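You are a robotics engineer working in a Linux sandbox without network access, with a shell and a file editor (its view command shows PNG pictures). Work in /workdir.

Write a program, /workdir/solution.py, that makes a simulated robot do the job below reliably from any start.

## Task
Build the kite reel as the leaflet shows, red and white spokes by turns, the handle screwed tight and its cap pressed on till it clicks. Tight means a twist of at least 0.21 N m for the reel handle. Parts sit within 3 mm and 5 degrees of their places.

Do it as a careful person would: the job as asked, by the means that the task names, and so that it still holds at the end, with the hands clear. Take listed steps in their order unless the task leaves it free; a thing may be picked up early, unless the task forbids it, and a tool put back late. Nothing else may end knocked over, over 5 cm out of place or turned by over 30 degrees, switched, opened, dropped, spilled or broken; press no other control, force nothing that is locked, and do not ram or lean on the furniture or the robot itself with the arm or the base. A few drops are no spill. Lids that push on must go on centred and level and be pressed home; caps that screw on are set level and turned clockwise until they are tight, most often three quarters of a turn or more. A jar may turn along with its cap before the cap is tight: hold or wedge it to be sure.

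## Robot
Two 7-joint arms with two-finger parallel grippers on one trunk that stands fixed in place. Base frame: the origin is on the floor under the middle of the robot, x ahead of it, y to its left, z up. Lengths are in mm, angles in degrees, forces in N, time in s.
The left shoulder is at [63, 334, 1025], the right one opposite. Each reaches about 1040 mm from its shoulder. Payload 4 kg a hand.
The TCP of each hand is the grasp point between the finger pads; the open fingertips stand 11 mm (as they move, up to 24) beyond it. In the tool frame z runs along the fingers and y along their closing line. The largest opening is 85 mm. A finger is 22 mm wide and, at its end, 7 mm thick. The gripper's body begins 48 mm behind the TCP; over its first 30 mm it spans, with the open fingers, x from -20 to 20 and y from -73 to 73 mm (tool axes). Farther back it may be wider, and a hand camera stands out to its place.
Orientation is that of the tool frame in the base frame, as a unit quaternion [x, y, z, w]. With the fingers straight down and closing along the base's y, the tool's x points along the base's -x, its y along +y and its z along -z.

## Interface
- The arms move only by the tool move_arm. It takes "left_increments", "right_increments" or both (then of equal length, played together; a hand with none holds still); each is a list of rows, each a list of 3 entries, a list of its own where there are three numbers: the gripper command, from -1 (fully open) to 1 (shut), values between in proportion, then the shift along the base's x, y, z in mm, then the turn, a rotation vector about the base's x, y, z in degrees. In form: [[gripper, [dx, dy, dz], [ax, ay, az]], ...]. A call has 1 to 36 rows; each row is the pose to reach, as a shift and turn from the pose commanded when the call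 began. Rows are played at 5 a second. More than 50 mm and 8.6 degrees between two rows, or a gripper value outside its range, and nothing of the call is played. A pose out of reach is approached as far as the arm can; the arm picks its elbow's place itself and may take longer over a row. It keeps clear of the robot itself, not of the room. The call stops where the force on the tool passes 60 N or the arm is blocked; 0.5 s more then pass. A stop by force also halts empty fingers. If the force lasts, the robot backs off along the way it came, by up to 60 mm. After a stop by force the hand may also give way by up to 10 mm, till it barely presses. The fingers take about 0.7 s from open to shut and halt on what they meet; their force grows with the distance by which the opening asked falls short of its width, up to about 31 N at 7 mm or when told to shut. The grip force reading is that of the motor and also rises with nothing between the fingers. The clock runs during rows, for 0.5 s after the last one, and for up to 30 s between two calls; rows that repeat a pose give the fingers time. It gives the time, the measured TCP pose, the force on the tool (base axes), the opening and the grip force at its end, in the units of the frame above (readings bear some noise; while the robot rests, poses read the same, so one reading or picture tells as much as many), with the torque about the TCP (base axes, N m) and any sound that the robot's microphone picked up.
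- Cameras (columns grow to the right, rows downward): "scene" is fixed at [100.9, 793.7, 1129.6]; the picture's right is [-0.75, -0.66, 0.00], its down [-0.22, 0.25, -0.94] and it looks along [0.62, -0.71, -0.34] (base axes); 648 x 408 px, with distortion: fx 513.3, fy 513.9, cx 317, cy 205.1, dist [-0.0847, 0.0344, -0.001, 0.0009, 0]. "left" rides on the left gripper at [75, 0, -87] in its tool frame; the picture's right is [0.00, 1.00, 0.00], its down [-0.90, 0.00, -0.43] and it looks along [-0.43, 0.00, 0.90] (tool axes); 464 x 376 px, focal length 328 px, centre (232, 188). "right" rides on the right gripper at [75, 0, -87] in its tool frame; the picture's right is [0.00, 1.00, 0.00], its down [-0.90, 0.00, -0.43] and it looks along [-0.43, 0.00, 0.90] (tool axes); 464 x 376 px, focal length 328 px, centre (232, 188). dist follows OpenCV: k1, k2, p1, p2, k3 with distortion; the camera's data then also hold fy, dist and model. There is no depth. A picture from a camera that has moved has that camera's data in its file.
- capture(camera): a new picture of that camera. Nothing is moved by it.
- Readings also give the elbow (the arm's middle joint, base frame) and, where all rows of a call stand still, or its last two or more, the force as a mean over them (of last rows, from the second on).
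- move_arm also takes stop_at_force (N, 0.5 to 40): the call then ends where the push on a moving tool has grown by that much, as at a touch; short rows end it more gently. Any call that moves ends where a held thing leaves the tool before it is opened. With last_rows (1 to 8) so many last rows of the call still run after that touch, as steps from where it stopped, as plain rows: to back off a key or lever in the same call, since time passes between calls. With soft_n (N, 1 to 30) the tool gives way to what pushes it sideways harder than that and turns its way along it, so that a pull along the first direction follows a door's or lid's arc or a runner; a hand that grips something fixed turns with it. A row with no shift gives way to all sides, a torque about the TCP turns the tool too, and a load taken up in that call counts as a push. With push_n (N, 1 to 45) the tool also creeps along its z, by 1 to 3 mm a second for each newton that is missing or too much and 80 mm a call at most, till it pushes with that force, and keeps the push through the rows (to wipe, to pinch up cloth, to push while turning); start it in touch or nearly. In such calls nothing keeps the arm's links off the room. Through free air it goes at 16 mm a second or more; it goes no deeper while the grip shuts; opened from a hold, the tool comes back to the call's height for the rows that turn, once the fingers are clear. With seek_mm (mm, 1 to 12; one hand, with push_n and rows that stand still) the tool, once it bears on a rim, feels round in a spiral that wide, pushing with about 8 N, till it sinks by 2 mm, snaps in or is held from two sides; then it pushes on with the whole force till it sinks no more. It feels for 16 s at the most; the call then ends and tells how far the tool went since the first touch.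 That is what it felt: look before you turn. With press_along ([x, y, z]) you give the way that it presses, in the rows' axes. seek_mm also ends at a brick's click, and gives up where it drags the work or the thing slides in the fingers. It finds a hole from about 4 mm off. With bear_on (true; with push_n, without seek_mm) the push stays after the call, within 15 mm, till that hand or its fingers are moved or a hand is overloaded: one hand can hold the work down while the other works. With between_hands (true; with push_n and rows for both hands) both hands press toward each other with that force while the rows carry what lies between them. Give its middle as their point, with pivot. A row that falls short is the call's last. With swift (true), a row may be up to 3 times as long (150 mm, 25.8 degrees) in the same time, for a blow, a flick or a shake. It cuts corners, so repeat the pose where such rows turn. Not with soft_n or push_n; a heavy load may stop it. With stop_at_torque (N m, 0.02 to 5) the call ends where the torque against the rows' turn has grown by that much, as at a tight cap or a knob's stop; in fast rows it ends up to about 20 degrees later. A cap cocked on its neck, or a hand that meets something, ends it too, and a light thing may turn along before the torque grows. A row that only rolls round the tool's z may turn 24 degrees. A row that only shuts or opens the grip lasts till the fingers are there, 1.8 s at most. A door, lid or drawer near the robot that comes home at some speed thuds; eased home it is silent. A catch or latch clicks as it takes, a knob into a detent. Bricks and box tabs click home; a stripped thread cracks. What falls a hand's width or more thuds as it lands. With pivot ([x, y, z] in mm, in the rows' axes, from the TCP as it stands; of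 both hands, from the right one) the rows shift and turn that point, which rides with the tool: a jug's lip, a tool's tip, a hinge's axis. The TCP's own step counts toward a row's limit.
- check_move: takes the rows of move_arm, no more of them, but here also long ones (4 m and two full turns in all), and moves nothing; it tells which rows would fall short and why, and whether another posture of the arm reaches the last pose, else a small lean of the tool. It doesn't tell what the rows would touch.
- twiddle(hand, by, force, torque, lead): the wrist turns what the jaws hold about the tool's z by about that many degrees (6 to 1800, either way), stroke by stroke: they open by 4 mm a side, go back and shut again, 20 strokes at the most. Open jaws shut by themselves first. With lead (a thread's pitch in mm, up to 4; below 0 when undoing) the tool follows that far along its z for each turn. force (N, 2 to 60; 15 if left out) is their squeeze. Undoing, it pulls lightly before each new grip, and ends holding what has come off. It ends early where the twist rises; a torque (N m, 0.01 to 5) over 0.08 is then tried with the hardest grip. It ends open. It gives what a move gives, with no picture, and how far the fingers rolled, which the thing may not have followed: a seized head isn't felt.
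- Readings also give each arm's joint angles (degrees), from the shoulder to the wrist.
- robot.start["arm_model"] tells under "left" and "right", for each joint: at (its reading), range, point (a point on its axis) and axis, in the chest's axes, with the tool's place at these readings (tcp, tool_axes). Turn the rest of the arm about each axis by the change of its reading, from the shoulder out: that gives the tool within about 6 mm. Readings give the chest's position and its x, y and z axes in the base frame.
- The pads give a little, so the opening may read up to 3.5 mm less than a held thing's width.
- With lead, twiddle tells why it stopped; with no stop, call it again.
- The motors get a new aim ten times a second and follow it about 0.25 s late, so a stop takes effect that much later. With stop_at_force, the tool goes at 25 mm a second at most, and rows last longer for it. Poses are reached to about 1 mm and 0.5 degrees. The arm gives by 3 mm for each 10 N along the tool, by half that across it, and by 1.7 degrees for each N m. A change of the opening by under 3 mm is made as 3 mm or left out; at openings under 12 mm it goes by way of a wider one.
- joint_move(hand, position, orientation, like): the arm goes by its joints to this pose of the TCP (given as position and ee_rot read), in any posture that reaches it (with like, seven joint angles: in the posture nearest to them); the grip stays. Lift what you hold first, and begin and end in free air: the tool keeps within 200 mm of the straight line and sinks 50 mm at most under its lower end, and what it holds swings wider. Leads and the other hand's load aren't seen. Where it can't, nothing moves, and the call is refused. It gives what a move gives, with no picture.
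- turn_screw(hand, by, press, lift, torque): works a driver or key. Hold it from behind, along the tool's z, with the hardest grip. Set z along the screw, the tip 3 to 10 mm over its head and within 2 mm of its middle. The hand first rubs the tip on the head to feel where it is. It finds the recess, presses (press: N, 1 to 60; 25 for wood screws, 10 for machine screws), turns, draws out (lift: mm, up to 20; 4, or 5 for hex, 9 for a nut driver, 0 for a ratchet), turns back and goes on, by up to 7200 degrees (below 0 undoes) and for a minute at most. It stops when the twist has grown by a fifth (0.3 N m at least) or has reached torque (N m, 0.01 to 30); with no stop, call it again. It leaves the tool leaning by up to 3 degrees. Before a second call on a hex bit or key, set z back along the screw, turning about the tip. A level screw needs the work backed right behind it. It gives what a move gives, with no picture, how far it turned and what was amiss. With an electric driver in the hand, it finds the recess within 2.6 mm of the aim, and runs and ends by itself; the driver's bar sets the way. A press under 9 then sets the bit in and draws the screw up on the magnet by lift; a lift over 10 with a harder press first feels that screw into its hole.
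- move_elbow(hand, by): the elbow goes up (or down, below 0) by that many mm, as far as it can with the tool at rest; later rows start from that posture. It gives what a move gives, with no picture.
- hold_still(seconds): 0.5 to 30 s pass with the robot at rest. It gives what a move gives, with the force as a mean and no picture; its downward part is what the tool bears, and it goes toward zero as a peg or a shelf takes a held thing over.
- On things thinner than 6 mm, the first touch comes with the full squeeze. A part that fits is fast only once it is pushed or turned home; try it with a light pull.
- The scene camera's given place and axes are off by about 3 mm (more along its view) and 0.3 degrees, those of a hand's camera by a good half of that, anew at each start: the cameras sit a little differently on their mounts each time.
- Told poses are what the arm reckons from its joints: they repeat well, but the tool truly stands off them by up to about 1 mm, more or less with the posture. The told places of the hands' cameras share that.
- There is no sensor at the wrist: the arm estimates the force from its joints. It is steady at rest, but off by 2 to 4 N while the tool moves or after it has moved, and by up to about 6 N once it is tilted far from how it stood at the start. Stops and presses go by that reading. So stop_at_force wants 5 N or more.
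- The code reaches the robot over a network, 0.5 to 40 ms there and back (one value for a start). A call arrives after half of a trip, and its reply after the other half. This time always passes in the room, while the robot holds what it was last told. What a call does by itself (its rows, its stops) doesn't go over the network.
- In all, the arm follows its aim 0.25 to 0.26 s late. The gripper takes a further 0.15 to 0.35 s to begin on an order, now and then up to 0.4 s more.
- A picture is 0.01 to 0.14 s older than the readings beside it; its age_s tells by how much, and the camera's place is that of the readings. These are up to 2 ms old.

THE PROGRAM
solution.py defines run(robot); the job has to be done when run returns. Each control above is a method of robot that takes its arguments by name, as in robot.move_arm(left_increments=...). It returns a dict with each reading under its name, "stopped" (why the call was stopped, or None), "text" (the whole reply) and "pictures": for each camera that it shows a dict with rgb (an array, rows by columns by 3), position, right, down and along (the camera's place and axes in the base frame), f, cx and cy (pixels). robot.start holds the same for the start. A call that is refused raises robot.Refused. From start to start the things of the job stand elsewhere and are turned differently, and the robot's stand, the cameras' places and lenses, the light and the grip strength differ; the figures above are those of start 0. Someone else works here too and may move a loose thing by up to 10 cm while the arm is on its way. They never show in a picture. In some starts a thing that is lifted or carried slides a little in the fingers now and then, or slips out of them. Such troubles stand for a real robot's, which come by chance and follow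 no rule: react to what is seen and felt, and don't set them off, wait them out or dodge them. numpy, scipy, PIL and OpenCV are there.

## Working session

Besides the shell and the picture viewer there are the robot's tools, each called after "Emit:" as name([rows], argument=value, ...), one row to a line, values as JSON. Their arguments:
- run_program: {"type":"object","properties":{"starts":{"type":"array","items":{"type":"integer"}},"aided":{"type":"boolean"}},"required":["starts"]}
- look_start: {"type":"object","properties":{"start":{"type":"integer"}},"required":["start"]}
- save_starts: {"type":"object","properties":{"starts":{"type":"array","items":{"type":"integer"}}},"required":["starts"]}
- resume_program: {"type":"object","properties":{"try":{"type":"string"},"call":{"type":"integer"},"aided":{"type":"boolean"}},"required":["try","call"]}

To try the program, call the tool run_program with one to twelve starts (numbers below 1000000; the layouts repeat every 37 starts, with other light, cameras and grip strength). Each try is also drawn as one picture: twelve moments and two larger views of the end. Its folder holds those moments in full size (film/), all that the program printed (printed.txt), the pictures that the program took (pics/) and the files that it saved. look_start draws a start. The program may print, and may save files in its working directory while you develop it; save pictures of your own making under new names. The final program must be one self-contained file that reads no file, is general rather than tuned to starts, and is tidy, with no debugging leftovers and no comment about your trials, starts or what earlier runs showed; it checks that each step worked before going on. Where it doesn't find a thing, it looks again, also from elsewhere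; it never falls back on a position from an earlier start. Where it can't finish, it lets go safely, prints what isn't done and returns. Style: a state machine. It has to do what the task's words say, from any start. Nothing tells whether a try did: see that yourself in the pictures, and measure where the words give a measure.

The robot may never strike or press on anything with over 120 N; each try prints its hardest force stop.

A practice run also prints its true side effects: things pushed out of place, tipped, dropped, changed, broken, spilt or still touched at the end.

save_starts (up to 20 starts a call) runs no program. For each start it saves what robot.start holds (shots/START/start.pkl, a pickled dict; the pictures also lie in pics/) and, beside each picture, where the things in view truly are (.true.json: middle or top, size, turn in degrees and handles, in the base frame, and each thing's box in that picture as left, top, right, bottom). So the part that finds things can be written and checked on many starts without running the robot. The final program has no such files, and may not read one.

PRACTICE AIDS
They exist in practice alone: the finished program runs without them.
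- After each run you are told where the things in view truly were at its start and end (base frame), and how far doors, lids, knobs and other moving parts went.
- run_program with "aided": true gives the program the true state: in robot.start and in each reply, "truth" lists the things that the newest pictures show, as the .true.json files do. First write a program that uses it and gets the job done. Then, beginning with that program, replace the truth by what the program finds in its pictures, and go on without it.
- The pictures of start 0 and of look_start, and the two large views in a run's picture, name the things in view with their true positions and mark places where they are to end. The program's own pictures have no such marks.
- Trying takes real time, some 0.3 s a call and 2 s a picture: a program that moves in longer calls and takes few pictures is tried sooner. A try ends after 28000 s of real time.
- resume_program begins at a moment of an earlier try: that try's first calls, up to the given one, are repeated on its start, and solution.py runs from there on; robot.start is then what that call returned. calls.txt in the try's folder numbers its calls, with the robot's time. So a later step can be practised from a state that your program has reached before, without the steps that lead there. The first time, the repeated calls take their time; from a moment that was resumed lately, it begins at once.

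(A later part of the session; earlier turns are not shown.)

```bash
cd /workdir && sed -n 346,700p src/p5.py; cat devhook.py; cat ed.py; cat dev.py; cat refine.py
```

```text
        if thing is None:
            return
        attitudes = [np.eye(3)] * (thing.shape not in (RED_SPOKE, WHITE_SPOKE))
        attitudes += [lying_attitude(yaw) for yaw in range(0, 360, 60)]
        for attitude in attitudes:
            for _, goal in self.free_goals(thing, attitude):
                if self.planner.placing(arm, thing, arm.hold, goal, ANY_SPIN, 30)[1] is not None:
                    self.put_down(arm, goal)
                    return
        raise Fault(f'no place to put the {thing.shape.name} down')

    def free_goals(self, thing, attitude, reach=610.0, near=None):
        """A few (cost, pose) of free places for the thing, well in reach of the left hand."""
        shape = thing.shape
        lying = abs(attitude[2, 2]) < 0.5
        spots, room = self.bench.free_spots(thing, shape.size if lying else shape.radius)
        near = thing.middle if near is None else near
        wanted = 15 if shape.holes else 55
        far = np.linalg.norm(spots[:, :2] - self.left.shoulder[:2], axis=1) - reach
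        costs = (0.6 * np.maximum(wanted - room, 0) + 0.25 * np.maximum(far, 0)
                 + 0.03 * np.linalg.norm(spots[:, :2] - near[:2], axis=1))
        costs[(room < 6) | (far > 75)] = np.inf
        goals = []
        while len(goals) < 4 and costs.min() < np.inf:
            best = spots[costs.argmin()]
            goals.append((costs.min(), resting_pose(shape, attitude, best)))
            costs[np.linalg.norm(spots - best, axis=1) < 45] = np.inf
        return goals

    def relay(self, thing):
        """Puts the thing, upright if it can stand, where the left hand can take it."""
        lying = abs(thing.lean - 90) < 45
        choices = []
        if thing.shape not in (RED_SPOKE, WHITE_SPOKE) or not lying:
            choices.append((np.eye(3), (75, 62) if lying else UPRIGHT_TILTS, ANY_SPIN))
        if lying:
            choices += [(lying_attitude(yaw), (90, -90, 110, -110, 70, -70), (0, 180))
                        for yaw in (0, 60, -60)]
        arms = sorted((self.left, self.right), key=lambda arm: flat_distance(arm.shoulder, thing.middle))
        for (attitude, tilts, spins), arm in itertools.product(choices, arms):
            plan = self.planner.plan(arm, thing, tilts, self.free_goals(thing, attitude), spins, 40)
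            if plan is not None:
                self.pick(arm, thing, *plan[:3])
                self.put_down(arm, plan[3], spins)
                return
        raise Fault(f'no way to take the {thing.shape.name}')

    def fetch(self, thing, goal, tilts, spins, lift):
        """Gets the thing into the left hand, held so that it can be brought to the goal."""
        if self.left.load is thing:
            return
        for _ in range(4):
            self.locate(thing)
            self.study(thing)
            plan = self.planner.plan(self.left, thing, tilts, [(0.0, goal)], spins, lift)
            if plan is not None:
                self.pick(self.left, thing, *plan[:3])
                return
            self.relay(thing)
        raise Fault(f'the {thing.shape.name} could not be brought into reach')

    # ---- fitting parts

    def review(self):
        """Looks again how the load sits in the left hand and where the reel stands."""
        view = self.left.look()
        self.left.measure_hold(view)
        if self.left.load.shape is not DISC:
            self.watch_reel(view)

    def line_up(self, seat, height, spins, drop=0.0):
        """Brings the load over its seat, by this height, and lines it up by pictures. Gives
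        the pose of the hand with which it would be seated."""
        arm = self.left
        for _ in range(3):
            goal = (self.bench.base.pose * seat).moved(UP * drop)
            tool = self.hand_pose(arm, goal, spins, height - drop)
            self.travel(arm, tool.moved(UP * (height - drop)))
            self.review()
            tool = self.seated_hand(seat)
            if flat_distance(tool.p, arm.pose.p) < 8:
                break
        if arm.pose.p[2] > tool.p[2] + height + 25:
            arm.go(Pose([*tool.p[:2], arm.pose.p[2]], tool.R))
            if arm.feel_to(tool.moved(UP * (height + 4))):
                raise Fault(f'the {arm.load.shape.name} met something above its place')
            self.review()
            tool = self.seated_hand(seat)
        if arm.pose.p[2] > tool.p[2] + height + 3:
            arm.go(tool.moved(UP * (height + 1)), 5.0)
        arm.aim(tool.moved(UP * height))
        return tool

    def seated_hand(self, seat):
        """The hand's pose that seats its load, with no more spin than that takes."""
        arm = self.left
        goal = self.bench.base.pose * seat
        spin = bearing_of(goal.R.T @ turn_onto(arm.load.pose.axis, UP) @ arm.load.pose.R[:, 0])
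        if arm.load.shape.holes:
            spin -= wrap(spin, 60)
        return goal * Pose([0, 0, 0], turn([0, 0, spin])) * arm.hold.inverse()

    def insert(self, seat, entry, spins, drop=0.0, slack=2.0):
        """Lowers the load, which enters at this height above its seat, until it is home, or is
        to drop the rest of the way. A load that stays up is lined up anew, then felt in."""
        arm = self.left
        for attempt in range(3):
            tool = self.line_up(seat, entry + 4, spins, drop)
            stages = [(max(entry - 5, drop), 1.5), (drop + 3, 5.0), (drop - 2.0 * (drop < 5), 1.5)]
            for height, step in stages:
                goal = tool.moved(UP * height)
                if arm.pose.p[2] > goal.p[2] + 1 and arm.feel_to(goal, force=9.0, step=step):
                    break
            if attempt > 0 and arm.pose.p[2] - tool.p[2] > entry - 3:
                arm.stay(3, push_n=12.0, seek_mm=4.0, press_along=[0, 0, -1])
                if drop + slack < arm.pose.p[2] - tool.p[2] < entry - 3:
                    arm.feel_to(Pose([*arm.pose.p[:2], tool.p[2] + drop - 1], arm.pose.R), 12.0)
            self.depth = arm.pose.p[2] - tool.p[2]
            if arm.pose.p[2] - tool.p[2] < drop + slack:
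                return
            print(f'the {arm.load.shape.name} stays {arm.pose.p[2] - tool.p[2]:.1f} mm too high')
            arm.go(Pose([*arm.pose.p[:2], tool.p[2] + entry + 14], arm.pose.R), 8.0)
            self.review()
            if arm.load.shape is DISC:
                self.watch_reel(self.look_at_reel(self.right))
        name = arm.load.shape.name
        if arm.load.shape not in (RED_SPOKE, WHITE_SPOKE):
            self.set_aside(arm)
        raise Fault(f'the {name} does not go home')

    def seat_miss(self, thing, seat, view, heights=(0.0,)):
        """How far above its seat the view shows the thing; infinite if it is not there."""
        others, seated = self.bench.known(thing), self.bench.base.pose * seat
        models = [Thing(thing.shape, seated.moved(UP * height)) for height in heights]
        model = max(models, key=lambda model: judge([view], model, others))
        model.pose = fit_pose([view], model, others, [0.4, 0.4, 3, 0.3, 0.3, 1], 6.0)
        self.seen = (judge([view], model, others), model.pose.p - seated.p)
        return model.pose.p[2] - seated.p[2] if self.seen[0] > self.bench.LIKELY else np.inf

    def sits(self, thing, seat, entry):
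        """Whether the thing, which no hand holds, is in its place. One that hangs above its
        place is noted there, to be taken again."""
        bench = self.bench
        for above, heights in ((0, [0.0]), (230, np.arange(0, entry + 3, 3.0))):
            thing.seat = seat
            bench.set_reel(bench.base.pose)
            view = self.look_at_reel(self.left, above)
            if not bench.follow_reel(view):
                thing.lose()
                self.watch_reel(view)
            miss = self.seat_miss(thing, seat, view, heights)
            if abs(miss) < 3:
                thing.seat = seat
                bench.set_reel(bench.base.pose)
                return True
        thing.pose, thing.seat = (bench.base.pose * seat).moved(UP * min(miss, entry)), None
        if miss == np.inf:
            thing.lose()
        return False

    def fit(self, thing, seat, entry, tilts, spins, drop=0.0, slack=2.0):
        """Takes the thing to its seat on the reel, and makes sure that it sits there."""
        if thing.pose is None and thing.last_seen is not None:
            near = flat_distance(thing.last_seen, (self.bench.base.pose * seat).p) < 12
            if near and self.sits(thing, seat, entry):
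                return
        goal = (self.bench.base.pose * seat).moved(UP * drop)
        self.fetch(thing, goal, tilts, spins, entry + 15 - drop)
        self.insert(seat, entry, spins, drop, slack)
        self.let_go(self.left)
        if not self.sits(thing, seat, entry):
            raise Fault(f'the {thing.shape.name} does not sit in its place')

    # ---- the steps

    def bring_base(self):
        base, arm = self.bench.base, self.left
        self.locate(base)
        if arm.load is base or flat_distance(base.pose.p, arm.shoulder) > 648:
            goals = self.free_goals(base, base.pose.R)
            if arm.load is None:
                plan = self.planner.plan(arm, base, UPRIGHT_TILTS, goals, ANY_SPIN, 20)
                if plan is None:
                    raise Fault('no way to bring the disc with the axle into reach')
                self.pick(arm, base, *plan[:3])
            self.put_down(arm, goals[0][1], [bearing_of(goals[0][1].R.T @ base.pose.R[:, 0])])
            self.watch_reel(self.look_at_reel(arm))
            return 'disc with axle'
        return None

    def fit_on_axle(self, shape, drop=0.0):
        height = SEATS[shape]
        self.fit(self.bench.one(shape), Pose(UP * height), AXLE_TIP - height, UPRIGHT_TILTS,
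                 HOLE_SPINS if shape.holes else ANY_SPIN, drop)

    def fit_spoke(self, shape, hole):
        loose = [thing for thing in self.bench.things if thing.shape is shape and thing.seat is None]
        thing = min(loose, key=lambda thing: -1 if thing is self.left.load or thing.pose is None
                    else flat_distance(thing.middle, self.bench.base.middle))
        seat = Pose(SPOKE_CIRCLE * heading(60 * hole) + UP * 5)
        self.fit(thing, seat, 10.0, (*UPRIGHT_TILTS, 50, 62, 75), ANY_SPIN)

    def set_handle_on(self):
        height = SEATS[HANDLE] + THREAD_LENGTH
        self.fit(self.bench.one(HANDLE), Pose(UP * height), AXLE_TIP - height, (0, 12), ANY_SPIN)

    def take_handle(self, roll):
        """Puts the open left hand round the handle, its wrist rolled to this angle."""
        arm, handle = self.left, self.bench.one(HANDLE)

        def around():
            held_at = handle.pose.out(UP * (HANDLE.grip_height + HANDLE.grip_depth))
            return Pose(held_at, turn_onto(arm.pose.axis, -UP) @ arm.pose.R)

        if np.linalg.norm(arm.pose.p - around().p) > 8:
            arm.open_to(HANDLE.width + 24)
            self.travel(arm, Pose(around().p, tool_axes(arm.azimuth(handle.middle))))
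            self.watch_reel(arm.look())
            arm.go(Pose([*around().p[:2], arm.pose.p[2]], around().R))
            if arm.feel_to(around()):
                raise Fault('the fingers met the handle')
        arm.roll(roll - arm.joints[6])
        arm.aim(around(), 0.7)

    def handle_height(self):
        """Looks at the reel and the handle from where the open hand stands. Gives how far the
        handle has still to go down, and how far the reel has turned."""
        bench, handle = self.bench, self.bench.one(HANDLE)
        view, before = self.left.look(), bench.base.pose
        self.watch_reel(view)
        miss = self.seat_miss(handle, handle.seat, view)
        if miss == np.inf:
            raise Fault('the handle is not to be seen on the axle')
        handle.seat = handle.seat.moved(UP * miss)
        bench.set_reel(bench.base.pose)
        return handle.seat.p[2] - SEATS[HANDLE], turn_of(bench.base.pose.R @ before.R.T)[2]

    def run_handle_down(self):
        """Turns the handle clockwise, stroke by stroke, until the reel turns along with it."""
        arm = self.left
        for _ in range(10):
            self.take_handle(-135)
            arm.shut()
            arm.roll(270, sink=1.5)
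            arm.open_to(HANDLE.width + 12)
            to_go, turned = self.handle_height()
            self.progress = (to_go, turned)
            if to_go < 1.5 and abs(turned) > 8:
                return
        raise Fault('the handle does not go down')

    def hold_reel(self):
        """Presses a fingertip of the right hand on the upper disc, so that it cannot turn."""
        arm, disc = self.right, self.bench.disc
        facing = arm.azimuth(disc.middle)
        axes = tool_axes(facing, 60)
        spot = disc.pose.out(UP * DISC.holes[1]) - 70 * heading(facing)
        touch = Pose(spot - axes @ [-11, 0, finger_length(0)], axes)
        arm.shut()
        self.travel(arm, touch.moved(UP * 15 - 80 * heading(facing)), alone=False)
        arm.go(touch.moved(UP * 15), 15.0)
        if not arm.feel_to(touch.moved(UP * -8), force=7.0, step=2.0):
            raise Fault('the right hand found nothing to hold down')
        arm.stay(6, push_n=28.0, bear_on=True, press_along=[0, 0, -1])

    def release_reel(self):
        arm = self.right
        arm.send([[arm.command, [0, 0, z], [0, 0, 0]] for z in (10, 20, 30)])
        arm.go(arm.pose.moved(-80 * heading(arm.azimuth(arm.pose.p))), 20.0)
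        self.park(arm)

    def tighten_handle(self):
        """With the reel held down, twists the handle until the pads slip on it."""
        arm = self.left
        across = arm.posture(Pose(arm.pose.p, tool_axes(self.right.azimuth(arm.pose.p))))[0][6]
        self.take_handle(across - 16)
        self.hold_reel()
        twists = []
        for _ in range(8):
            arm.shut()
            loaded = []
            for _ in range(4):
                arm.roll(8)
                loaded.append(arm.torque[2])
            arm.open_to(HANDLE.width + 12)
            free = [arm.torque[2]]
            to_go, turned = self.handle_height()
            self.take_handle(across - 16)
            twists.append((np.mean(loaded), np.mean(free), turned))
            self.progress = (to_go, turned, loaded, free)
            if len(twists) >= 3:
                break
        self.release_reel()

    def set_cap_on(self):
        self.left.heard_click &= self.left.load is None and self.bench.one(CAP).pose is None
        entry = SEATS[HANDLE] + HANDLE.height - SEATS[CAP]
        self.fit(self.bench.one(CAP), Pose(UP * SEATS[CAP]), entry, UPRIGHT_TILTS, ANY_SPIN, slack=4.0)

    def press_cap(self):
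        """Presses on the cap with the shut fingers until it clicks."""
        arm, cap = self.left, self.bench.one(CAP)
        if not arm.heard_click:
            top = cap.pose.out(UP * CAP.height)
            touch = Pose(top + UP * finger_length(0), tool_axes(arm.azimuth(top)))
            arm.shut()
            self.travel(arm, touch)
            arm.aim(touch.moved(UP * 8))
            arm.feel_to(touch.moved(UP * -14), force=28.0, step=1.5)
            arm.rise(12)
        if not arm.heard_click:
            self.watch_reel(self.look_at_reel(arm))
            raise Fault('the cap did not click')

    def check_reel(self):
        """Looks from the side whether every part is still in its place."""
        bench = self.bench
        self.park(self.left)
        view = self.look_at_reel(self.right)
        self.watch_reel(view)
        for thing in (bench.disc, bench.one(HANDLE), bench.one(CAP)):
            if abs(self.seat_miss(thing, thing.seat, view)) > 3:
                print(f'the {thing.shape.name} seems not to be in its place')


def run(robot):
    Job(robot).run()


# ======== development logging (not part of the final program)
import pickle as _pk, time as _tm, traceback as _tb
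np.set_printoptions(precision=1,suppress=True,linewidth=220)
_SH={'reel disc with axle':BASE,'reel hub':HUB,'drilled reel disc':DISC,'ball bearing':BEARING,'brass collar':COLLAR,'red spoke':RED_SPOKE,'white spoke':WHITE_SPOKE,'reel handle':HANDLE,'handle cap':CAP}
_S=dict(truth=[],calls=0,clock=0,views=[],job=None)
class _R:
    def __init__(s,r): s.r=r; s.start=r.start; s.Refused=r.Refused
    def __getattr__(s,n):
        f=getattr(s.r,n)
        def g(**k):
            _S['calls']+=1
            r=f(**k)
            if r.get('truth'): _S['truth']=r['truth']
            _S['clock']=r.get('clock',_S['clock'])
            t=r['text']
            if 'heard' in t: print('      #%d'%_S['calls'],[l for l in t.split('\n') if 'heard' in l])
            if r.get('stopped') and 'as much as was asked' not in r['stopped']: print('      #%d'%_S['calls'],r['stopped'][:150])
            if n=='check_move' and 'short' in t: print('      #%d'%_S['calls'],t[:200])
            if n=='joint_move' and _S['calls']>14: print('      #%d joint_move'%_S['calls'])
            return r
        return g
def _err(t):
    L=[x for x in _S['truth'] if _SH.get(x['name']) is t.shape]
    if t.pose is None: return 'lost'
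    if not L: return t.middle
    x=min(L,key=lambda x:np.linalg.norm(np.array(x['centre'])-t.middle))
    return 'err%s lean %.1f/%s'%(t.middle-x['centre'],t.lean,x['tilt'])+(' spin %.1f'%wrap(bearing_of(t.pose.R[:,0])-x['yaw'],60) if t.shape.holes else '')
def _wrap(cls,name,after=None,before=None):
    f=getattr(cls,name)
    def g(s,*a,**k):
        if before: print('   #%d'%_S['calls'],name,before(s,*a,**k))
        r=f(s,*a,**k)
        if after:
            m=after(s,r,*a,**k)
            if m is not None: print('   #%d'%_S['calls'],name,m)
        return r
    setattr(cls,name,g)
def _look(s,v):
    j=_S['job']
    _S['views'].append(dict(n=_S['calls'],side=s.side,tool=(s.pose.p,s.pose.R),gap=s.gap,mount=(s.mount_error.p,s.mount_error.R),truth=_S['truth'],load=s.load and j.bench.things.index(s.load),
        things=[None if t.pose is None else (t.pose.p,t.pose.R) for t in j.bench.things],seats=[t.seat is not None for t in j.bench.things],board=j.bench.board and (j.bench.board.p,j.bench.board.R)))
_wrap(Arm,'look',_look)
_wrap(Job,'calibrate',lambda s,r,arm,d:(arm.side,np.round(s.calibration,2).tolist(),_err(d)))
_wrap(Job,'study',lambda s,r,t:'%s %s'%(t.shape.name,_err(t)) if t.shape in (CAP,HANDLE,HUB) or t.lean>3 else None)
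_wrap(Job,'pick',lambda s,r,arm,t,*a:'%s %s at %s tilt %.0f J7 %.0f gap %.1f hold %s %s'%(arm.side,t.shape.name,arm.pose.p,angle_between(arm.pose.axis,-UP),arm.joints[6],arm.gap,arm.hold.p,_err(t)))
_wrap(Arm,'measure_hold',lambda s,r,v:'x %s judge %.2f -> %.2f hold %s %s'%(*s.hold_fit,s.hold.p,_err(s.load)))
_wrap(Bench,'follow_reel',lambda s,r,v:'%s %.2f %s %.1f %s'%(r,_S['j'],s.base.pose.p,bearing_of(s.base.pose.R[:,0]),_err(s.base)))
_wrap(Job,'insert',lambda s,r,*a,**k:'depth %.1f F %s'%(s.depth,s.left.force))
_wrap(Job,'put_down',lambda s,r,arm,g,*a:'%s %s'%(arm.pose.p,g.p))
_wrap(Job,'seat_miss',lambda s,r,t,*a:'%s %.2f %s'%(t.shape.name,*s.seen))
_wrap(Job,'handle_height',lambda s,r:'%.1f %.1f '%r+str([(x['yaw'],x['centre']) for x in _S['truth'] if x['name'] in('reel handle','reel disc with axle')]))
_J=judge
def judge(*a):
    _S['j']=_J(*a); return _S['j']
_wrap(Bench,'follow',lambda s,r,t,v,**k:'%s %.2f %s'%(t.shape.name,_S['j'],_err(t)) if _S['j']<0.5 or not r else None)
_wrap(Job,'spot',lambda s,r,t,v:'%s %s'%(t.shape.name,_err(t)))
_wrap(Arm,'roll',lambda s,r,a,**k:'%.2f'%s.torque[2] if a==8 else None)
def _P(p): return None if p is None else (p.p,p.R)
def _Q(p): return None if p is None else Pose(*p)
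def _save(j,n):
    b=j.bench
    d=dict(state=n,calls=_S['calls'],start=_S['start'],things=[(_P(t.pose),_P(t.seat),t.last_seen) for t in b.things],board=_P(b.board),top=b.board_top,
      arms=[(_P(a.mount_error),a.command,a.load and b.things.index(a.load),_P(a.hold)) for a in (j.left,j.right)],truth=_S['truth'])
    _pk.dump(d,open('state_%d.pkl'%_S['calls'],'wb'))
def run(robot):
    t0=_tm.time(); r=_R(robot); d=None
    if robot.start['clock']>0:
        d=_pk.load(open(open('/workdir/resume.txt').read().strip(),'rb'))
        r.start={**d['start'],**robot.start}; _S['calls']=d['calls']; _S['truth']=d['truth']
    _S['start']={k:v for k,v in r.start.items() if k not in('pictures','truth')}
    j=_S['job']=Job(r)
    if d:
        b=j.bench; j.state=d['state']; b.board=_Q(d['board']); b.board_top=d['top']
        for t,(p,s,l) in zip(b.things,d['things']): t.pose,t.seat,t.last_seen=_Q(p),_Q(s),l
        for a,(m,c,l,h) in zip((j.left,j.right),d['arms']): a.mount_error,a.command,a.load,a.hold=_Q(m),c,None if l is None else b.things[l],_Q(h)
    for n,f in list(j.steps.items()):
        def g(n=n,f=f):
            print('== %s #%d t=%.0f real=%.0f'%(n,_S['calls'],_S['clock'],_tm.time()-t0))
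            _pk.dump(_S['views'],open('views.pkl','wb')); _save(j,n)
            return f()
        j.steps[n]=g
    try: j.run()
    except Exception: print(_tb.format_exc())
    print('end #%d t=%.0f real=%.0f'%(_S['calls'],_S['clock'],_tm.time()-t0))
    _pk.dump(_S['views'],open('views.pkl','wb'))

def sub(p,a,b,n=1):
    p='/workdir/'+p; s=open(p).read(); assert s.count(a)>=1,(p,a[:60])
    if n==1: assert s.count(a)==1,(p,a[:60],s.count(a))
    open(p,'w').write(s.replace(a,b))
def between(p,a,b,new):
    p='/workdir/'+p; s=open(p).read(); i=s.index(a); j=s.index(b,i) if b else len(s); open(p,'w').write(s[:i]+new+s[j:])
import pickle,json,glob,sys,time
import numpy as np, cv2
np.set_printoptions(precision=2,suppress=True,linewidth=200)
exec(''.join(open(f).read() for f in sorted(glob.glob('/workdir/src/p[0-9].py'))))
from geo import save
CAM_IN_TOOL=Pose([75,0,-87],Rotation.from_matrix(np.array([[0,1,0],[-0.9034,0,-0.4288],[-0.4288,0,0.9034]]).T).as_matrix())
def loadview(f,gap=85,err=Pose([0,0,0])):
    p=json.load(open(f[:-4]+'.json')); p['rgb']=cv2.imread(f)[:,:,::-1].copy()
    v=View(p,'left' if 'left' in f else 'right',None,gap,err); v.tool=v.told*CAM_IN_TOOL.inverse(); v.raw=p['rgb']; return v
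def overlay(v,things,k=3,crop=None,others=(),gamma=0.7,pad=20):
    im=cv2.resize((255*(v.raw/255.)**gamma).astype(np.uint8),None,fx=k,fy=k,interpolation=cv2.INTER_CUBIC)
    allp=[]
    for t in things:
        pts,n,e=v.outline(t,[o for o in list(things)+list(others) if o is not t])
        px=v.project(t.pose.out(pts)); allp.append(px)
        for q in px: cv2.circle(im,tuple(np.round((q+.5)*k-.5).astype(int)),1 if k>1 else 0,(0,255,0),-1)
    if crop:
        px=np.concatenate(allp)
        if len(px)==0: return im[:10,:10]
        c=(px.min(0)+px.max(0))/2*k; x0=int(np.clip(c[0]-crop/2,0,max(0,im.shape[1]-crop))); y0=int(np.clip(c[1]-crop/2,0,max(0,im.shape[0]-crop)))
        im=im[y0:y0+crop,x0:x0+crop]
    return im
SH={'reel disc with axle':BASE,'reel hub':HUB,'drilled reel disc':DISC,'ball bearing':BEARING,'brass collar':COLLAR,'red spoke':RED_SPOKE,'white spoke':WHITE_SPOKE,'reel handle':HANDLE,'handle cap':CAP}
def resid(views,t,others=()):
    out={}
    for v in views:
        pts,n,e=v.outline(t,others,spacing=2)
        if len(pts)==0: continue
        o,s=v.edge_peaks(v.project(t.pose.out(pts)),n,3)
        w=s*np.exp(-.5*(o/1.5)**2); k=w.argmax(1); i=np.arange(len(k))
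        # sign: radial outward
        rad=pts.copy(); rad[:,2]=0
        hole=e==-1
        if hole.any():
            a=np.round(np.arctan2(rad[hole,1],rad[hole,0])/(np.pi/3))*np.pi/3; rad[hole]-=ring(62.,0.,a)
        rad=unit(rad)
        dr=((v.project(t.pose.out(pts+.1*rad))-v.project(t.pose.out(pts)))*n).sum(1)/.1
        dz=((v.project(t.pose.out(pts+.1*UP))-v.project(t.pose.out(pts)))*n).sum(1)/.1
        for ee in np.unique(e):
            m=e==ee; out.setdefault(ee,[]).append(np.c_[dr[m],dz[m],o[i,k][m],w[i,k][m]])
    for ee in sorted(out):
        d=np.concatenate(out[ee]); A=d[:,:2]*d[:,3:]; b=d[:,2]*d[:,3]
        if ee%2 and ee>0: A[:,1]=0
        x=np.linalg.solve(A.T@A+np.eye(2)*2,A.T@b)
        print('  ', 'holes' if ee<0 else (('side' if ee%2 else 'ring'),tuple(t.shape.corners[ee//2].tolist())),len(d),'str %.2f'%d[:,3].mean(),'dr,dz',x)
def dataset(pat='runs/0[12][09]_start1*/data.pkl'):
    for f in sorted(glob.glob(pat)):
        D=pickle.load(open(f,'rb')); V=[]; T={}
        for d in D:
            v=View(d['pic'],d['hand'],Pose(d['pos'],Rotation.from_quat(d['rot']).as_matrix()),d['gap'],Pose([0,0,0])); v.raw=d['pic']['rgb']; v.hand=d['hand']; V.append(v)
            for t in d['truth'] or []:
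                if t['name'] in SH: T[(t['name'],round(t['centre'][1]/24) if 'spoke' in t['name'] else 0)]=t
        yield f.split('/')[1],V,list(T.values())
def truething(t):
    s=SH[t['name']]; c=np.array(t['centre'])
    if t['tilt']<3: return Thing(s,Pose([c[0],c[1],t['foot_top_z'][0]],turn([0,0,t['yaw']])))
    R=turn([0,0,t['yaw']])@turn([0,t['tilt'],0])
    return Thing(s,Pose(c-R@s.middle,R))
def runviews(d):
    d=glob.glob('/workdir/runs/%s*'%d)[0] if not d.startswith('/') else d
    L=pickle.load(open(d+'/views.pkl','rb'))
    F=[f for f in sorted(glob.glob(d+'/pics/*.png'),key=lambda f:int(f.split('/')[-1].split('_')[0])) if not f.split('/')[-1].startswith('000')]
    F=F[-len(L):] if len(F)>len(L) else F
    return {r['n']:(r,f) for r,f in zip(L,F)}
def getview(R,n):
    r,f=R[n]
    p=json.load(open(f[:-4]+'.json')); p['rgb']=cv2.imread(f)[:,:,::-1].copy()
    v=View(p,r['side'],Pose(*r['tool']),r['gap'],Pose(*r['mount'])); v.raw=p['rgb']
    b=Bench(); b.board=r['board'] and Pose(*r['board'])
    for t,q in zip(b.things,r['things']): t.pose=q and Pose(*q)
    for t,s in zip(b.things,r['seats']):
        if s: t.seat=b.base.pose.inverse()*t.pose
    v.rec=r
    return v,b
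exec(open('/workdir/dev.py').read())
def joint(views,thing,others_of,free,z0=True,reach=3):
    """fit xy + corner corrections. free: dict name-> list of (corner idx, coord)"""
    sh=thing.shape; names=list(free); c0=sh.corners.copy()
    x=np.zeros(3+len(names))
    def mk(x):
        c=c0.copy()
        for v,nm in zip(x[3:],names):
            for i,k in free[nm]: c[i,k]+=v
        return c
    for it in range(4):
        c=mk(x); s=Shape(sh.name,[(r,h,p) for (r,h),p in zip(c,sh.paints)],(1,1,1),sh.holes)
        t=Thing(s,thing.pose.moved(x[:3])); J=[];O=[];W=[]
        for v,oth in zip(views,others_of):
            pts,nr,e=v.outline(t,oth,spacing=2.5,holes=False)
            if len(pts)<8: continue
            px=v.project(t.pose.out(pts)); o,st=v.edge_peaks(px,nr,reach)
            w=st*np.exp(-.5*(o/(2 if it<2 else 1))**2); k=w.argmax(1); i=np.arange(len(k))
            rad=unit(pts*[1,1,0]); cols=[]
            def d(dp): return ((v.project(t.pose.out(pts)+.01*dp)-px)*nr).sum(1)/.01
            for a in np.eye(3): cols.append(d(np.tile(a,(len(pts),1))))
            ci=e//2; side=e%2==1
            share=np.zeros(len(pts)); nx=(ci+1)%len(c); run=c[nx]-c[ci]
            share[side]=(((np.c_[np.hypot(pts[:,0],pts[:,1]),pts[:,2]]-c[ci])*run).sum(1)/(run**2).sum(1))[side]
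            for nm in names:
                dp=np.zeros_like(pts)
                for j,kk in free[nm]:
                    wt=(ci==j)*(1-share)+(nx==j)*share*side
                    dp+=wt[:,None]*(rad if kk==0 else UP)
                cols.append(d(dp@t.pose.R.T))
            J.append(np.stack(cols,1)); O.append(o[i,k]); W.append(w[i,k])
        J,O,W=map(np.concatenate,(J,O,W))
        P=np.diag([.01,.01,1e4 if z0 else .01]+[.3]*len(names))
        H=(J.T*W)@J+P
        x+=np.linalg.solve(H,(J.T*W)@O-P@x)
    sd=np.sqrt(np.diag(np.linalg.inv(H)))
    print(sh.name,len(views),'pos',t.pose.p,' '.join('%s %.2f±%.2f'%(nm,mk(x)[free[nm][0]],s_) for nm,s_ in zip(names,sd[3:])),'rms %.2f'%np.sqrt((W*O**2).sum()/W.sum()))
```

```bash
cd /workdir && ls runs | tail -12; for s in 39 43 46; do echo "=== $s"; sed -n '/== handle set on/,$p' runs/023_start$s/printed.txt | cut -c1-230 | head -70; done
```

```text
020_start126
020_start129
020_start130
020_start133
020_start134
020_start146
021_start37
022_start37
023_start37
023_start39
023_start43
023_start46
=== 39
== handle set on #287 t=471 real=1083
   #294 study handle err[-0.4 -0.4 -1. ] lean 75.3/77
   #302 pick right handle at [ 667.2 -301.1  774.5] tilt 1 J7 -102 gap 31.5 hold [-64.6  -0.   29.2] err[-0.6 -0.2 -0.4] lean 76.1/77
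   #305 measure_hold x [-1.  -0.5  0.5  0.  -0.   0.1] judge 0.44 -> 0.57 hold [-64.6  -0.   29.2] err[ 0.   0.5 -0. ] lean 0.2/0
   #309 put_down [545.6 -23.4 813.9] [555.1 -17.6 744. ]
   #315 study handle err[-0.2  1.1  0.5] lean 0.0/0
   #326 pick left handle at [556.  -18.7 822.4] tilt 0 J7 -21 gap 31.9 hold [-0.8  0.  79.7] err[ 0.6 -0.6 -1.8] lean 0.3/0
   #328 measure_hold x [-0.6  0.1  0.9 -0.1  0.1 -0. ] judge 0.34 -> 0.36 hold [-0.8  0.  79.7] err[ 0.5 -0.3 -1.6] lean 0.3/0
   #328 follow_reel True 0.89 [636.9 117.3 744. ] -29.7 err[ 0.9 -0.7 -0.5] lean 0.0/0 spin -0.7
   #335 insert depth -1.2 F [-1.6  3.3  0.7]
   #338 follow_reel True 0.87 [637.  117.2 743.9] -29.7 err[ 1.  -0.8 -0.6] lean 0.0/0 spin -0.7
   #338 seat_miss handle 0.47 [ 0.3  0.7 -1.5]
== handle run down #338 t=551 real=1245
   #341 follow_reel True 0.91 [637.2 117.2 743.8] -29.8 err[ 1.2 -0.8 -0.7] lean 0.0/0 spin -0.8
   #349 follow_reel True 0.90 [635.5 114.  743.9] -32.7 err[ 0.5 -1.  -0.6] lean 0.0/0 spin -0.7
   #349 seat_miss handle 0.38 [-0.5  0.4 -0.4]
   #349 handle_height 5.6 -2.9 [(-92.0, [635.0, 115.0, 813.0]), (-60.0, [635.0, 115.0, 922.0])]
   #355 follow_reel True 0.94 [634.4 112.2 743.8] -36.1 err[ 0.4 -0.8 -0.7] lean 0.0/0 spin -0.1
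   #355 seat_miss handle 0.31 [-0.1  0.3 -1.1]
   #355 handle_height 4.4 -3.4 [(-96.0, [634.0, 113.0, 813.0]), (30.0, [634.0, 113.0, 921.0])]
   #362 follow_reel True 0.93 [632.3 110.5 744. ] -40.4 err[ 0.3 -0.5 -0.6] lean 0.0/0 spin -0.4
   #362 seat_miss handle 0.34 [-0.5  0.4 -1.1]
   #362 handle_height 3.3 -4.4 [(-100.0, [632.0, 111.0, 813.0]), (119.0, [632.0, 111.0, 920.0])]
   #369 follow_reel True 0.95 [632.3 109.9 744.1] -41.3 err[ 0.3 -1.1 -0.4] lean 0.0/0 spin -0.3
   #369 seat_miss handle 0.36 [-0.5  0.5 -1.2]
   #369 handle_height 2.1 -0.9 [(-101.0, [632.0, 111.0, 813.0]), (-151.0, [632.0, 111.0, 919.0])]
   #375 follow_reel True 0.95 [631.1 108.6 744.4] -44.8 err[ 0.1 -1.4 -0.2] lean 0.0/0 spin 0.2
   #375 seat_miss handle 0.35 [-0.5  0.4 -1.1]
   #375 handle_height 1.1 -3.5 [(-105.0, [631.0, 110.0, 813.0]), (-60.0, [631.0, 110.0, 918.0])]
   #381 follow_reel True 0.95 [627.6 108.7 745.2] -49.3 err[-0.4 -0.3  0.4] lean 0.0/0 spin -0.3
   #381 seat_miss handle 0.29 [-1.2 -0.4 -0.1]
handle run down: the handle is not to be seen on the axle
== handle run down #381 t=637 real=1516
   #387 follow_reel True 0.95 [626.6 108.7 748. ] -59.3 err[-1.4 -1.3  2.8] lean 0.0/0 spin -0.3
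   #387 seat_miss handle 0.36 [-0.1  0.  -0.6]
   #387 handle_height 0.5 -10.1 [(-119.0, [628.0, 110.0, 813.0]), (141.0, [628.0, 110.0, 917.0])]
== handle tight #387 t=650 real=1551
      #393 right hand would fall short: row 13, 14, 15, 16, 17 (row 13: joint 7 at its end (1 is at the shoulder); short by 6.0 mm and 81.0 degrees; another posture of the arm reaches the last pose)
      #395 joint_move
handle tight: the right hand found nothing to hold down
== handle tight #399 t=677 real=1604
   #407 roll -0.01
   #408 roll 0.33
   #409 roll 0.34
   #410 roll 0.27
   #412 follow_reel True 0.82 [631.8 112.6 754.6] -59.4 err[2.8 2.6 8. ] lean 0.0/0 spin -0.4
   #412 seat_miss handle 0.00 [0. 0. 0.]
handle tight: the handle is not to be seen on the axle
handle tight: the right arm did not get to [561.  57. 879.] 
== handle tight #414 t=697 real=1706
handle tight: the right hand found nothing to hold down
== handle tight #421 t=708 real=1721
handle tight: the right hand found nothing to hold down
== handle tight #427 t=718 real=1738
handle tight: the right hand found nothing to hold down
== handle tight #433 t=728 real=1754
handle tight: the right hand found nothing to hold down
== handle tight #439 t=737 real=1770
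handle tight: the right hand found nothing to hold down
== handle tight #445 t=746 real=1787
handle tight: the right hand found nothing to hold down
not done: handle tight, cap set on, cap pressed home, last look
end #456 t=770 real=1850
=== 43
== handle set on #258 t=413 real=953
   #265 spot handle err[ 1.5 -0.7  0. ] lean 90.0/90
   #265 study handle err[ 1.5 -0.7  0. ] lean 90.0/90
   #274 pick right handle at [ 629.7 -241.1  771.4] tilt 15 J7 -151 gap 31.5 hold [-65.2   0.   29.4] err[ 0.9 -0.2 -0.1] lean 90.0/90
   #278 measure_hold x [ 0.1  0.3 -0.2  0.   0.8  0. ] judge 0.49 -> 0.56 hold [-65.2   0.   29.4] err[ 0.4 -0.7 -0.7] lean 0.1/0
   #282 put_down [534.8 -42.1 813.7] [544.3 -36.2 744. ]
   #288 study handle err[0.8 0.2 0.5] lean 0.0/0
   #299 pick left handle at [545.4 -36.7 823.2] tilt 0 J7 -33 gap 31.8 hold [-0.7  0.  80.6] err[ 0.9 -0.4 -1.9] lean 0.2/0
   #301 measure_hold x [ 0.1  0.1  0.7  0.2 -0.5  0. ] judge 0.35 -> 0.35 hold [-0.7  0.  80.6] err[ 0.5  0.4 -1. ] lean 0.4/0
   #301 follow_reel True 0.94 [630.3 126.4 743.8] 28.6 err[ 0.3 -0.6 -0.7] lean 0.0/0 spin -0.4
   #308 insert depth -1.3 F [ 0.8  3.  -1.1]
   #311 follow_reel True 0.84 [629.9 126.  744. ] 28.7 err[-0.1 -1.  -0.5] lean 0.0/0 spin -0.3
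   #311 seat_miss handle 0.62 [-0.1  0.7 -3.1]
   #313 follow_reel True 0.87 [630.2 126.4 743.8] 28.7 err[ 0.2 -0.6 -0.7] lean 0.0/0 spin -0.3
   #313 seat_miss handle 0.56 [ 0.4  0.9 -1.2]
== handle run down #313 t=501 real=1127
   #316 follow_reel True 0.90 [629.7 126.4 743.6] 28.7 err[-0.3 -0.6 -0.9] lean 0.0/0 spin -0.3
   #325 follow_reel True 0.97 [628.6 125.7 743.7] 28.1 err[-0.4 -0.3 -0.8] lean 0.0/0 spin 0.1
   #325 seat_miss handle 0.35 [-0.1  0.7 -0.4]
   #325 handle_height 5.6 -0.6 [(-92.0, [629.0, 126.0, 813.0]), (16.0, [629.0, 126.0, 922.0])]
   #331 follow_reel True 0.95 [627.8 125.4 743.4] 28.5 err[-0.2 -0.6 -1.1] lean 0.0/0 spin 0.5
   #331 seat_miss handle 0.32 [-0.1  0.6 -1. ]
   #331 handle_height 4.5 0.3 [(-92.0, [628.0, 126.0, 813.0]), (106.0, [628.0, 126.0, 921.0])]
   #337 follow_reel True 0.96 [625.7 123.3 742.9] 26.0 err[-0.3 -0.7 -1.5] lean 0.0/0 spin -0.0
   #337 seat_miss handle 0.38 [-0.1  0.6 -0.9]
   #337 handle_height 3.6 -2.6 [(-94.0, [626.0, 124.0, 813.0]), (-164.0, [626.0, 124.0, 920.0])]
   #344 follow_reel True 0.95 [623.1 120.5 742.4] 21.6 err[ 0.1 -0.5 -1.9] lean 0.0/0 spin 0.6
   #344 seat_miss handle 0.34 [ 0.1  0.5 -1.2]
   #344 handle_height 2.4 -4.4 [(-99.0, [623.0, 121.0, 813.0]), (-74.0, [623.0, 121.0, 919.0])]
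   #352 follow_reel True 0.88 [621.4 118.3 739.8] 16.5 err[-0.6 -0.7 -4. ] lean 0.0/0 spin 0.5
   #352 seat_miss handle 0.34 [ 0.4  0.6 -0.8]
   #352 handle_height 1.6 -5.5 [(-104.0, [622.0, 119.0, 813.0]), (16.0, [621.0, 119.0, 918.0])]
   #358 follow_reel True 0.42 [620.7 118.9 736.9] 1.3 err[ 0.7  0.9 -5.4] lean 0.0/0 spin 1.3
   #358 seat_miss handle 0.25 [ 0.3 -1.3 -3. ]
handle run down: the handle is not to be seen on the axle
== handle run down #358 t=591 real=1418
   #365 follow_reel False 0.15 [620.7 118.9 736.9] 1.3 err[-0.3 -0.1 -5.4] lean 0.0/0 spin 24.3
   #365 follow_reel False 0.17 [618.2 118.9 736.9] 1.3 err[-2.8 -0.1 -5.4] lean 0.0/0 spin 24.3
   #365 follow_reel False 0.10 [633.2 123.9 736.9] 1.3 err[12.2  4.9 -5.4] lean 0.0/0 spin 24.3
   #365 follow_reel False 0.02 [595.7  83.9 736.9] 1.3 err[-25.3 -35.1  -5.4] lean 0.0/0 spin 24.3
handle run down: the reel is not to be seen
== handle run down #365 t=605 real=1464
   #371 follow_reel False 0.15 [620.7 118.9 736.9] 1.3 err[-0.3 -0.1 -5.4] lean 0.0/0 spin -11.7
   #371 follow_reel False 0.12 [620.7 116.4 736.9] 1.3 err[-0.3 -2.6 -5.4] lean 0.0/0 spin -11.7
   #371 follow_reel False 0.07 [635.7 121.4 736.9] 1.3 err[14.7  2.4 -5.4] lean 0.0/0 spin -11.7
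   #371 follow_reel False 0.04 [633.2  98.9 736.9] 1.3 err[ 12.2 -20.1  -5.4] lean 0.0/0 spin -11.7
handle run down: the reel is not to be seen
== handle run down #371 t=619 real=1505
   #378 follow_reel False 0.14 [620.7 118.9 736.9] 1.3 err[ 0.7 -0.1 -5.4] lean 0.0/0 spin 14.3
   #378 follow_reel False 0.14 [620.7 118.9 736.9] 1.3 err[ 0.7 -0.1 -5.4] lean 0.0/0 spin 14.3
   #378 follow_reel False 0.14 [630.7 123.9 736.9] 1.3 err[10.7  4.9 -5.4] lean 0.0/0 spin 14.3
   #378 follow_reel False 0.04 [628.2  96.4 736.9] 1.3 err[  8.2 -22.6  -5.4] lean 0.0/0 spin 14.3
handle run down: the reel is not to be seen
== handle run down #378 t=634 real=1547
   #384 follow_reel False 0.14 [620.7 118.9 736.9] 1.3 err[-0.3 -0.1 -5.4] lean 0.0/0 spin -18.7
   #384 follow_reel False 0.14 [618.2 118.9 736.9] 1.3 err[-2.8 -0.1 -5.4] lean 0.0/0 spin -18.7
   #384 follow_reel False 0.13 [630.7 121.4 736.9] 1.3 err[ 9.7  2.4 -5.4] lean 0.0/0 spin -18.7
   #384 follow_reel False 0.04 [633.2  98.9 736.9] 1.3 err[ 12.2 -20.1  -5.4] lean 0.0/0 spin -18.7
handle run down: the reel is not to be seen
== handle run down #384 t=649 real=1591
   #391 follow_reel False 0.16 [620.7 118.9 736.9] 1.3 err[ 1.7  0.9 -5.4] lean 0.0/0 spin 8.3
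   #391 follow_reel False 0.16 [618.2 118.9 736.9] 1.3 err[-0.8  0.9 -5.4] lean 0.0/0 spin 8.3
   #391 follow_reel False 0.11 [630.7 121.4 736.9] 1.3 err[11.7  3.4 -5.4] lean 0.0/0 spin 8.3
   #391 follow_reel False 0.04 [598.2 116.4 736.9] 1.3 err[-20.8  -1.6  -5.4] lean 0.0/0 spin 8.3
handle run down: the reel is not to be seen
== handle run down #391 t=664 real=1634
   #398 follow_reel False 0.14 [620.7 118.9 736.9] 1.3 err[-1.3 -0.1 -5.4] lean 0.0/0 spin -24.7
   #398 follow_reel False 0.14 [620.7 118.9 736.9] 1.3 err[-1.3 -0.1 -5.4] lean 0.0/0 spin -24.7
   #398 follow_reel False 0.14 [630.7 121.4 736.9] 1.3 err[ 8.7  2.4 -5.4] lean 0.0/0 spin -24.7
   #398 follow_reel False 0.06 [625.7  98.9 736.9] 1.3 err[  3.7 -20.1  -5.4] lean 0.0/0 spin -24.7
=== 46
== handle set on #266 t=432 real=973
   #273 spot handle err[-0.5 -1.1  0. ] lean 90.0/90
   #273 study handle err[-0.5 -1.1  0. ] lean 90.0/90
   #276 follow handle 0.49 err[-0.8 -1.3 -0. ] lean 90.0/90
   #279 follow handle 0.39 err[-1.1 -1.3 -0. ] lean 90.0/90
   #280 pick right handle at [ 693.1 -236.9  771.8] tilt 15 J7 -41 gap 31.5 hold [-65.   -0.   29.6] err[-1.  -1.4 -0. ] lean 90.0/90
   #283 measure_hold x [-0.5 -0.3 -0.5 -0.   0.9 -0.4] judge 0.38 -> 0.47 hold [-65.   -0.   29.6] err[-0.   0.1 -1.2] lean 0.2/0
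   #287 put_down [530.7 -47.6 812.7] [540.7 -41.2 744. ]
   #293 study handle err[ 0.6 -0.5  0.5] lean 0.0/0
   #303 follow handle 0.50 err[ 0.5  0.9 -0.8] lean 0.3/0
   #304 pick left handle at [542.5 -41.3 822.7] tilt 0 J7 -20 gap 31.2 hold [-0.8  0.  80. ] err[-0.1  0.3 -1.8] lean 0.2/1
   #306 measure_hold x [-3.6  0.1  3.6  0.   4.4 -0. ] judge 0.27 -> 0.27 hold [ 0.8  0.1 83.5] err[-2.1  1.1 -5.3] lean 4.4/1
   #306 follow_reel True 0.84 [628.6 115.8 744.4] -30.7 err[ 0.6 -0.2 -0.1] lean 0.0/0 spin -0.7
   #309 insert depth -2.3 F [ 0.2 -2.  -1.2]
   #312 follow_reel True 0.80 [628.5 116.2 743.9] -30.8 err[ 0.5  0.2 -0.6] lean 0.0/0 spin -0.8
   #312 seat_miss handle 0.50 [ 0.4  0.4 -2.4]
== handle run down #312 t=510 real=1127
   #315 follow_reel True 0.87 [628.2 115.8 744.2] -30.6 err[ 0.2 -0.2 -0.3] lean 0.0/0 spin -0.6
   #322 follow_reel True 0.90 [627.9 116.4 744.3] -31.6 err[-0.1  0.4 -0.2] lean 0.0/0 spin -0.6
   #322 seat_miss handle 0.27 [ 0.4 -0.1 -0.7]
handle run down: the handle is not to be seen on the axle
== handle run down #322 t=527 real=1182
   #327 follow_reel True 0.90 [628.5 116.7 744.1] -31.8 err[-0.5  0.7 -0.4] lean 0.0/0 spin -0.8
   #327 seat_miss handle 0.26 [ 0.3 -0.2 -1.9]
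handle run down: the handle is not to be seen on the axle
== handle run down #327 t=540 real=1221
   #336 follow_reel True 0.90 [628.3 117.  744.1] -31.9 err[-0.7  1.  -0.4] lean 0.0/0 spin 0.1
   #336 seat_miss handle 0.24 [ 0.2 -0.1 -2.9]
handle run down: the handle is not to be seen on the axle
== handle run down #336 t=556 real=1265
   #344 follow_reel True 0.90 [628.4 116.9 743.8] -32.0 err[-0.6  0.9 -0.6] lean 0.0/0 spin -0.0
   #344 seat_miss handle 0.29 [ 0.3 -0.2 -4.2]
handle run down: the handle is not to be seen on the axle
== handle run down #344 t=572 real=1311
   #349 follow_reel True 0.88 [627.9 116.9 744. ] -32.1 err[-0.1  0.9 -0.4] lean 0.0/0 spin -0.1
   #349 seat_miss handle 0.27 [ 0.1 -0.3 -5.6]
handle run down: the handle is not to be seen on the axle
== handle run down #349 t=584 real=1355
   #357 follow_reel True 0.89 [629.  117.5 743.6] -24.0 err[ 0.   0.5 -0.4] lean 0.0/0 spin -1.0
   #357 seat_miss handle 0.16 [ 0.6 -0.4  1.4]
handle run down: the handle is not to be seen on the axle
== handle run down #357 t=599 real=1401
   #363 follow_reel True 0.89 [630.4 118.7 742.8] -20.1 err[-0.6  0.7 -0.4] lean 0.0/0 spin -1.1
   #363 seat_miss handle 0.14 [ 0.6 -0.1 -0.3]
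handle run down: the handle is not to be seen on the axle
== handle run down #363 t=613 real=1448
   #369 follow_reel True 0.90 [628.7 118.4 740.7] -15.6 err[-1.3  0.4  0.3] lean 0.0/0 spin -1.6
   #369 seat_miss handle 0.03 [ 0.   0.3 -0.2]
handle run down: the handle is not to be seen on the axle
== handle run down #369 t=628 real=1495
   #374 follow_reel True 0.60 [633.1 118.6 732.5] -17.4 err[3.1 0.6 0.9] lean 0.0/0 spin -3.4
   #383 follow_reel False 0.33 [633.1 118.6 732.5] -17.4 err[2.1 1.6 0.9] lean 0.0/0 spin -15.4
   #383 follow_reel False 0.32 [630.6 118.6 732.5] -17.4 err[-0.4  1.6  0.9] lean 0.0/0 spin -15.4
   #383 follow_reel False 0.32 [628.1 118.6 732.5] -17.4 err[-2.9  1.6  0.9] lean 0.0/0 spin -15.4
   #383 follow_reel False 0.06 [653.1 121.1 732.5] -17.4 err[22.1  4.1  0.9] lean 0.0/0 spin -15.4
handle run down: the reel is not to be seen
not done: handle run down, handle tight, cap set on, cap pressed home, last look
end #386 t=660 real=1557
```

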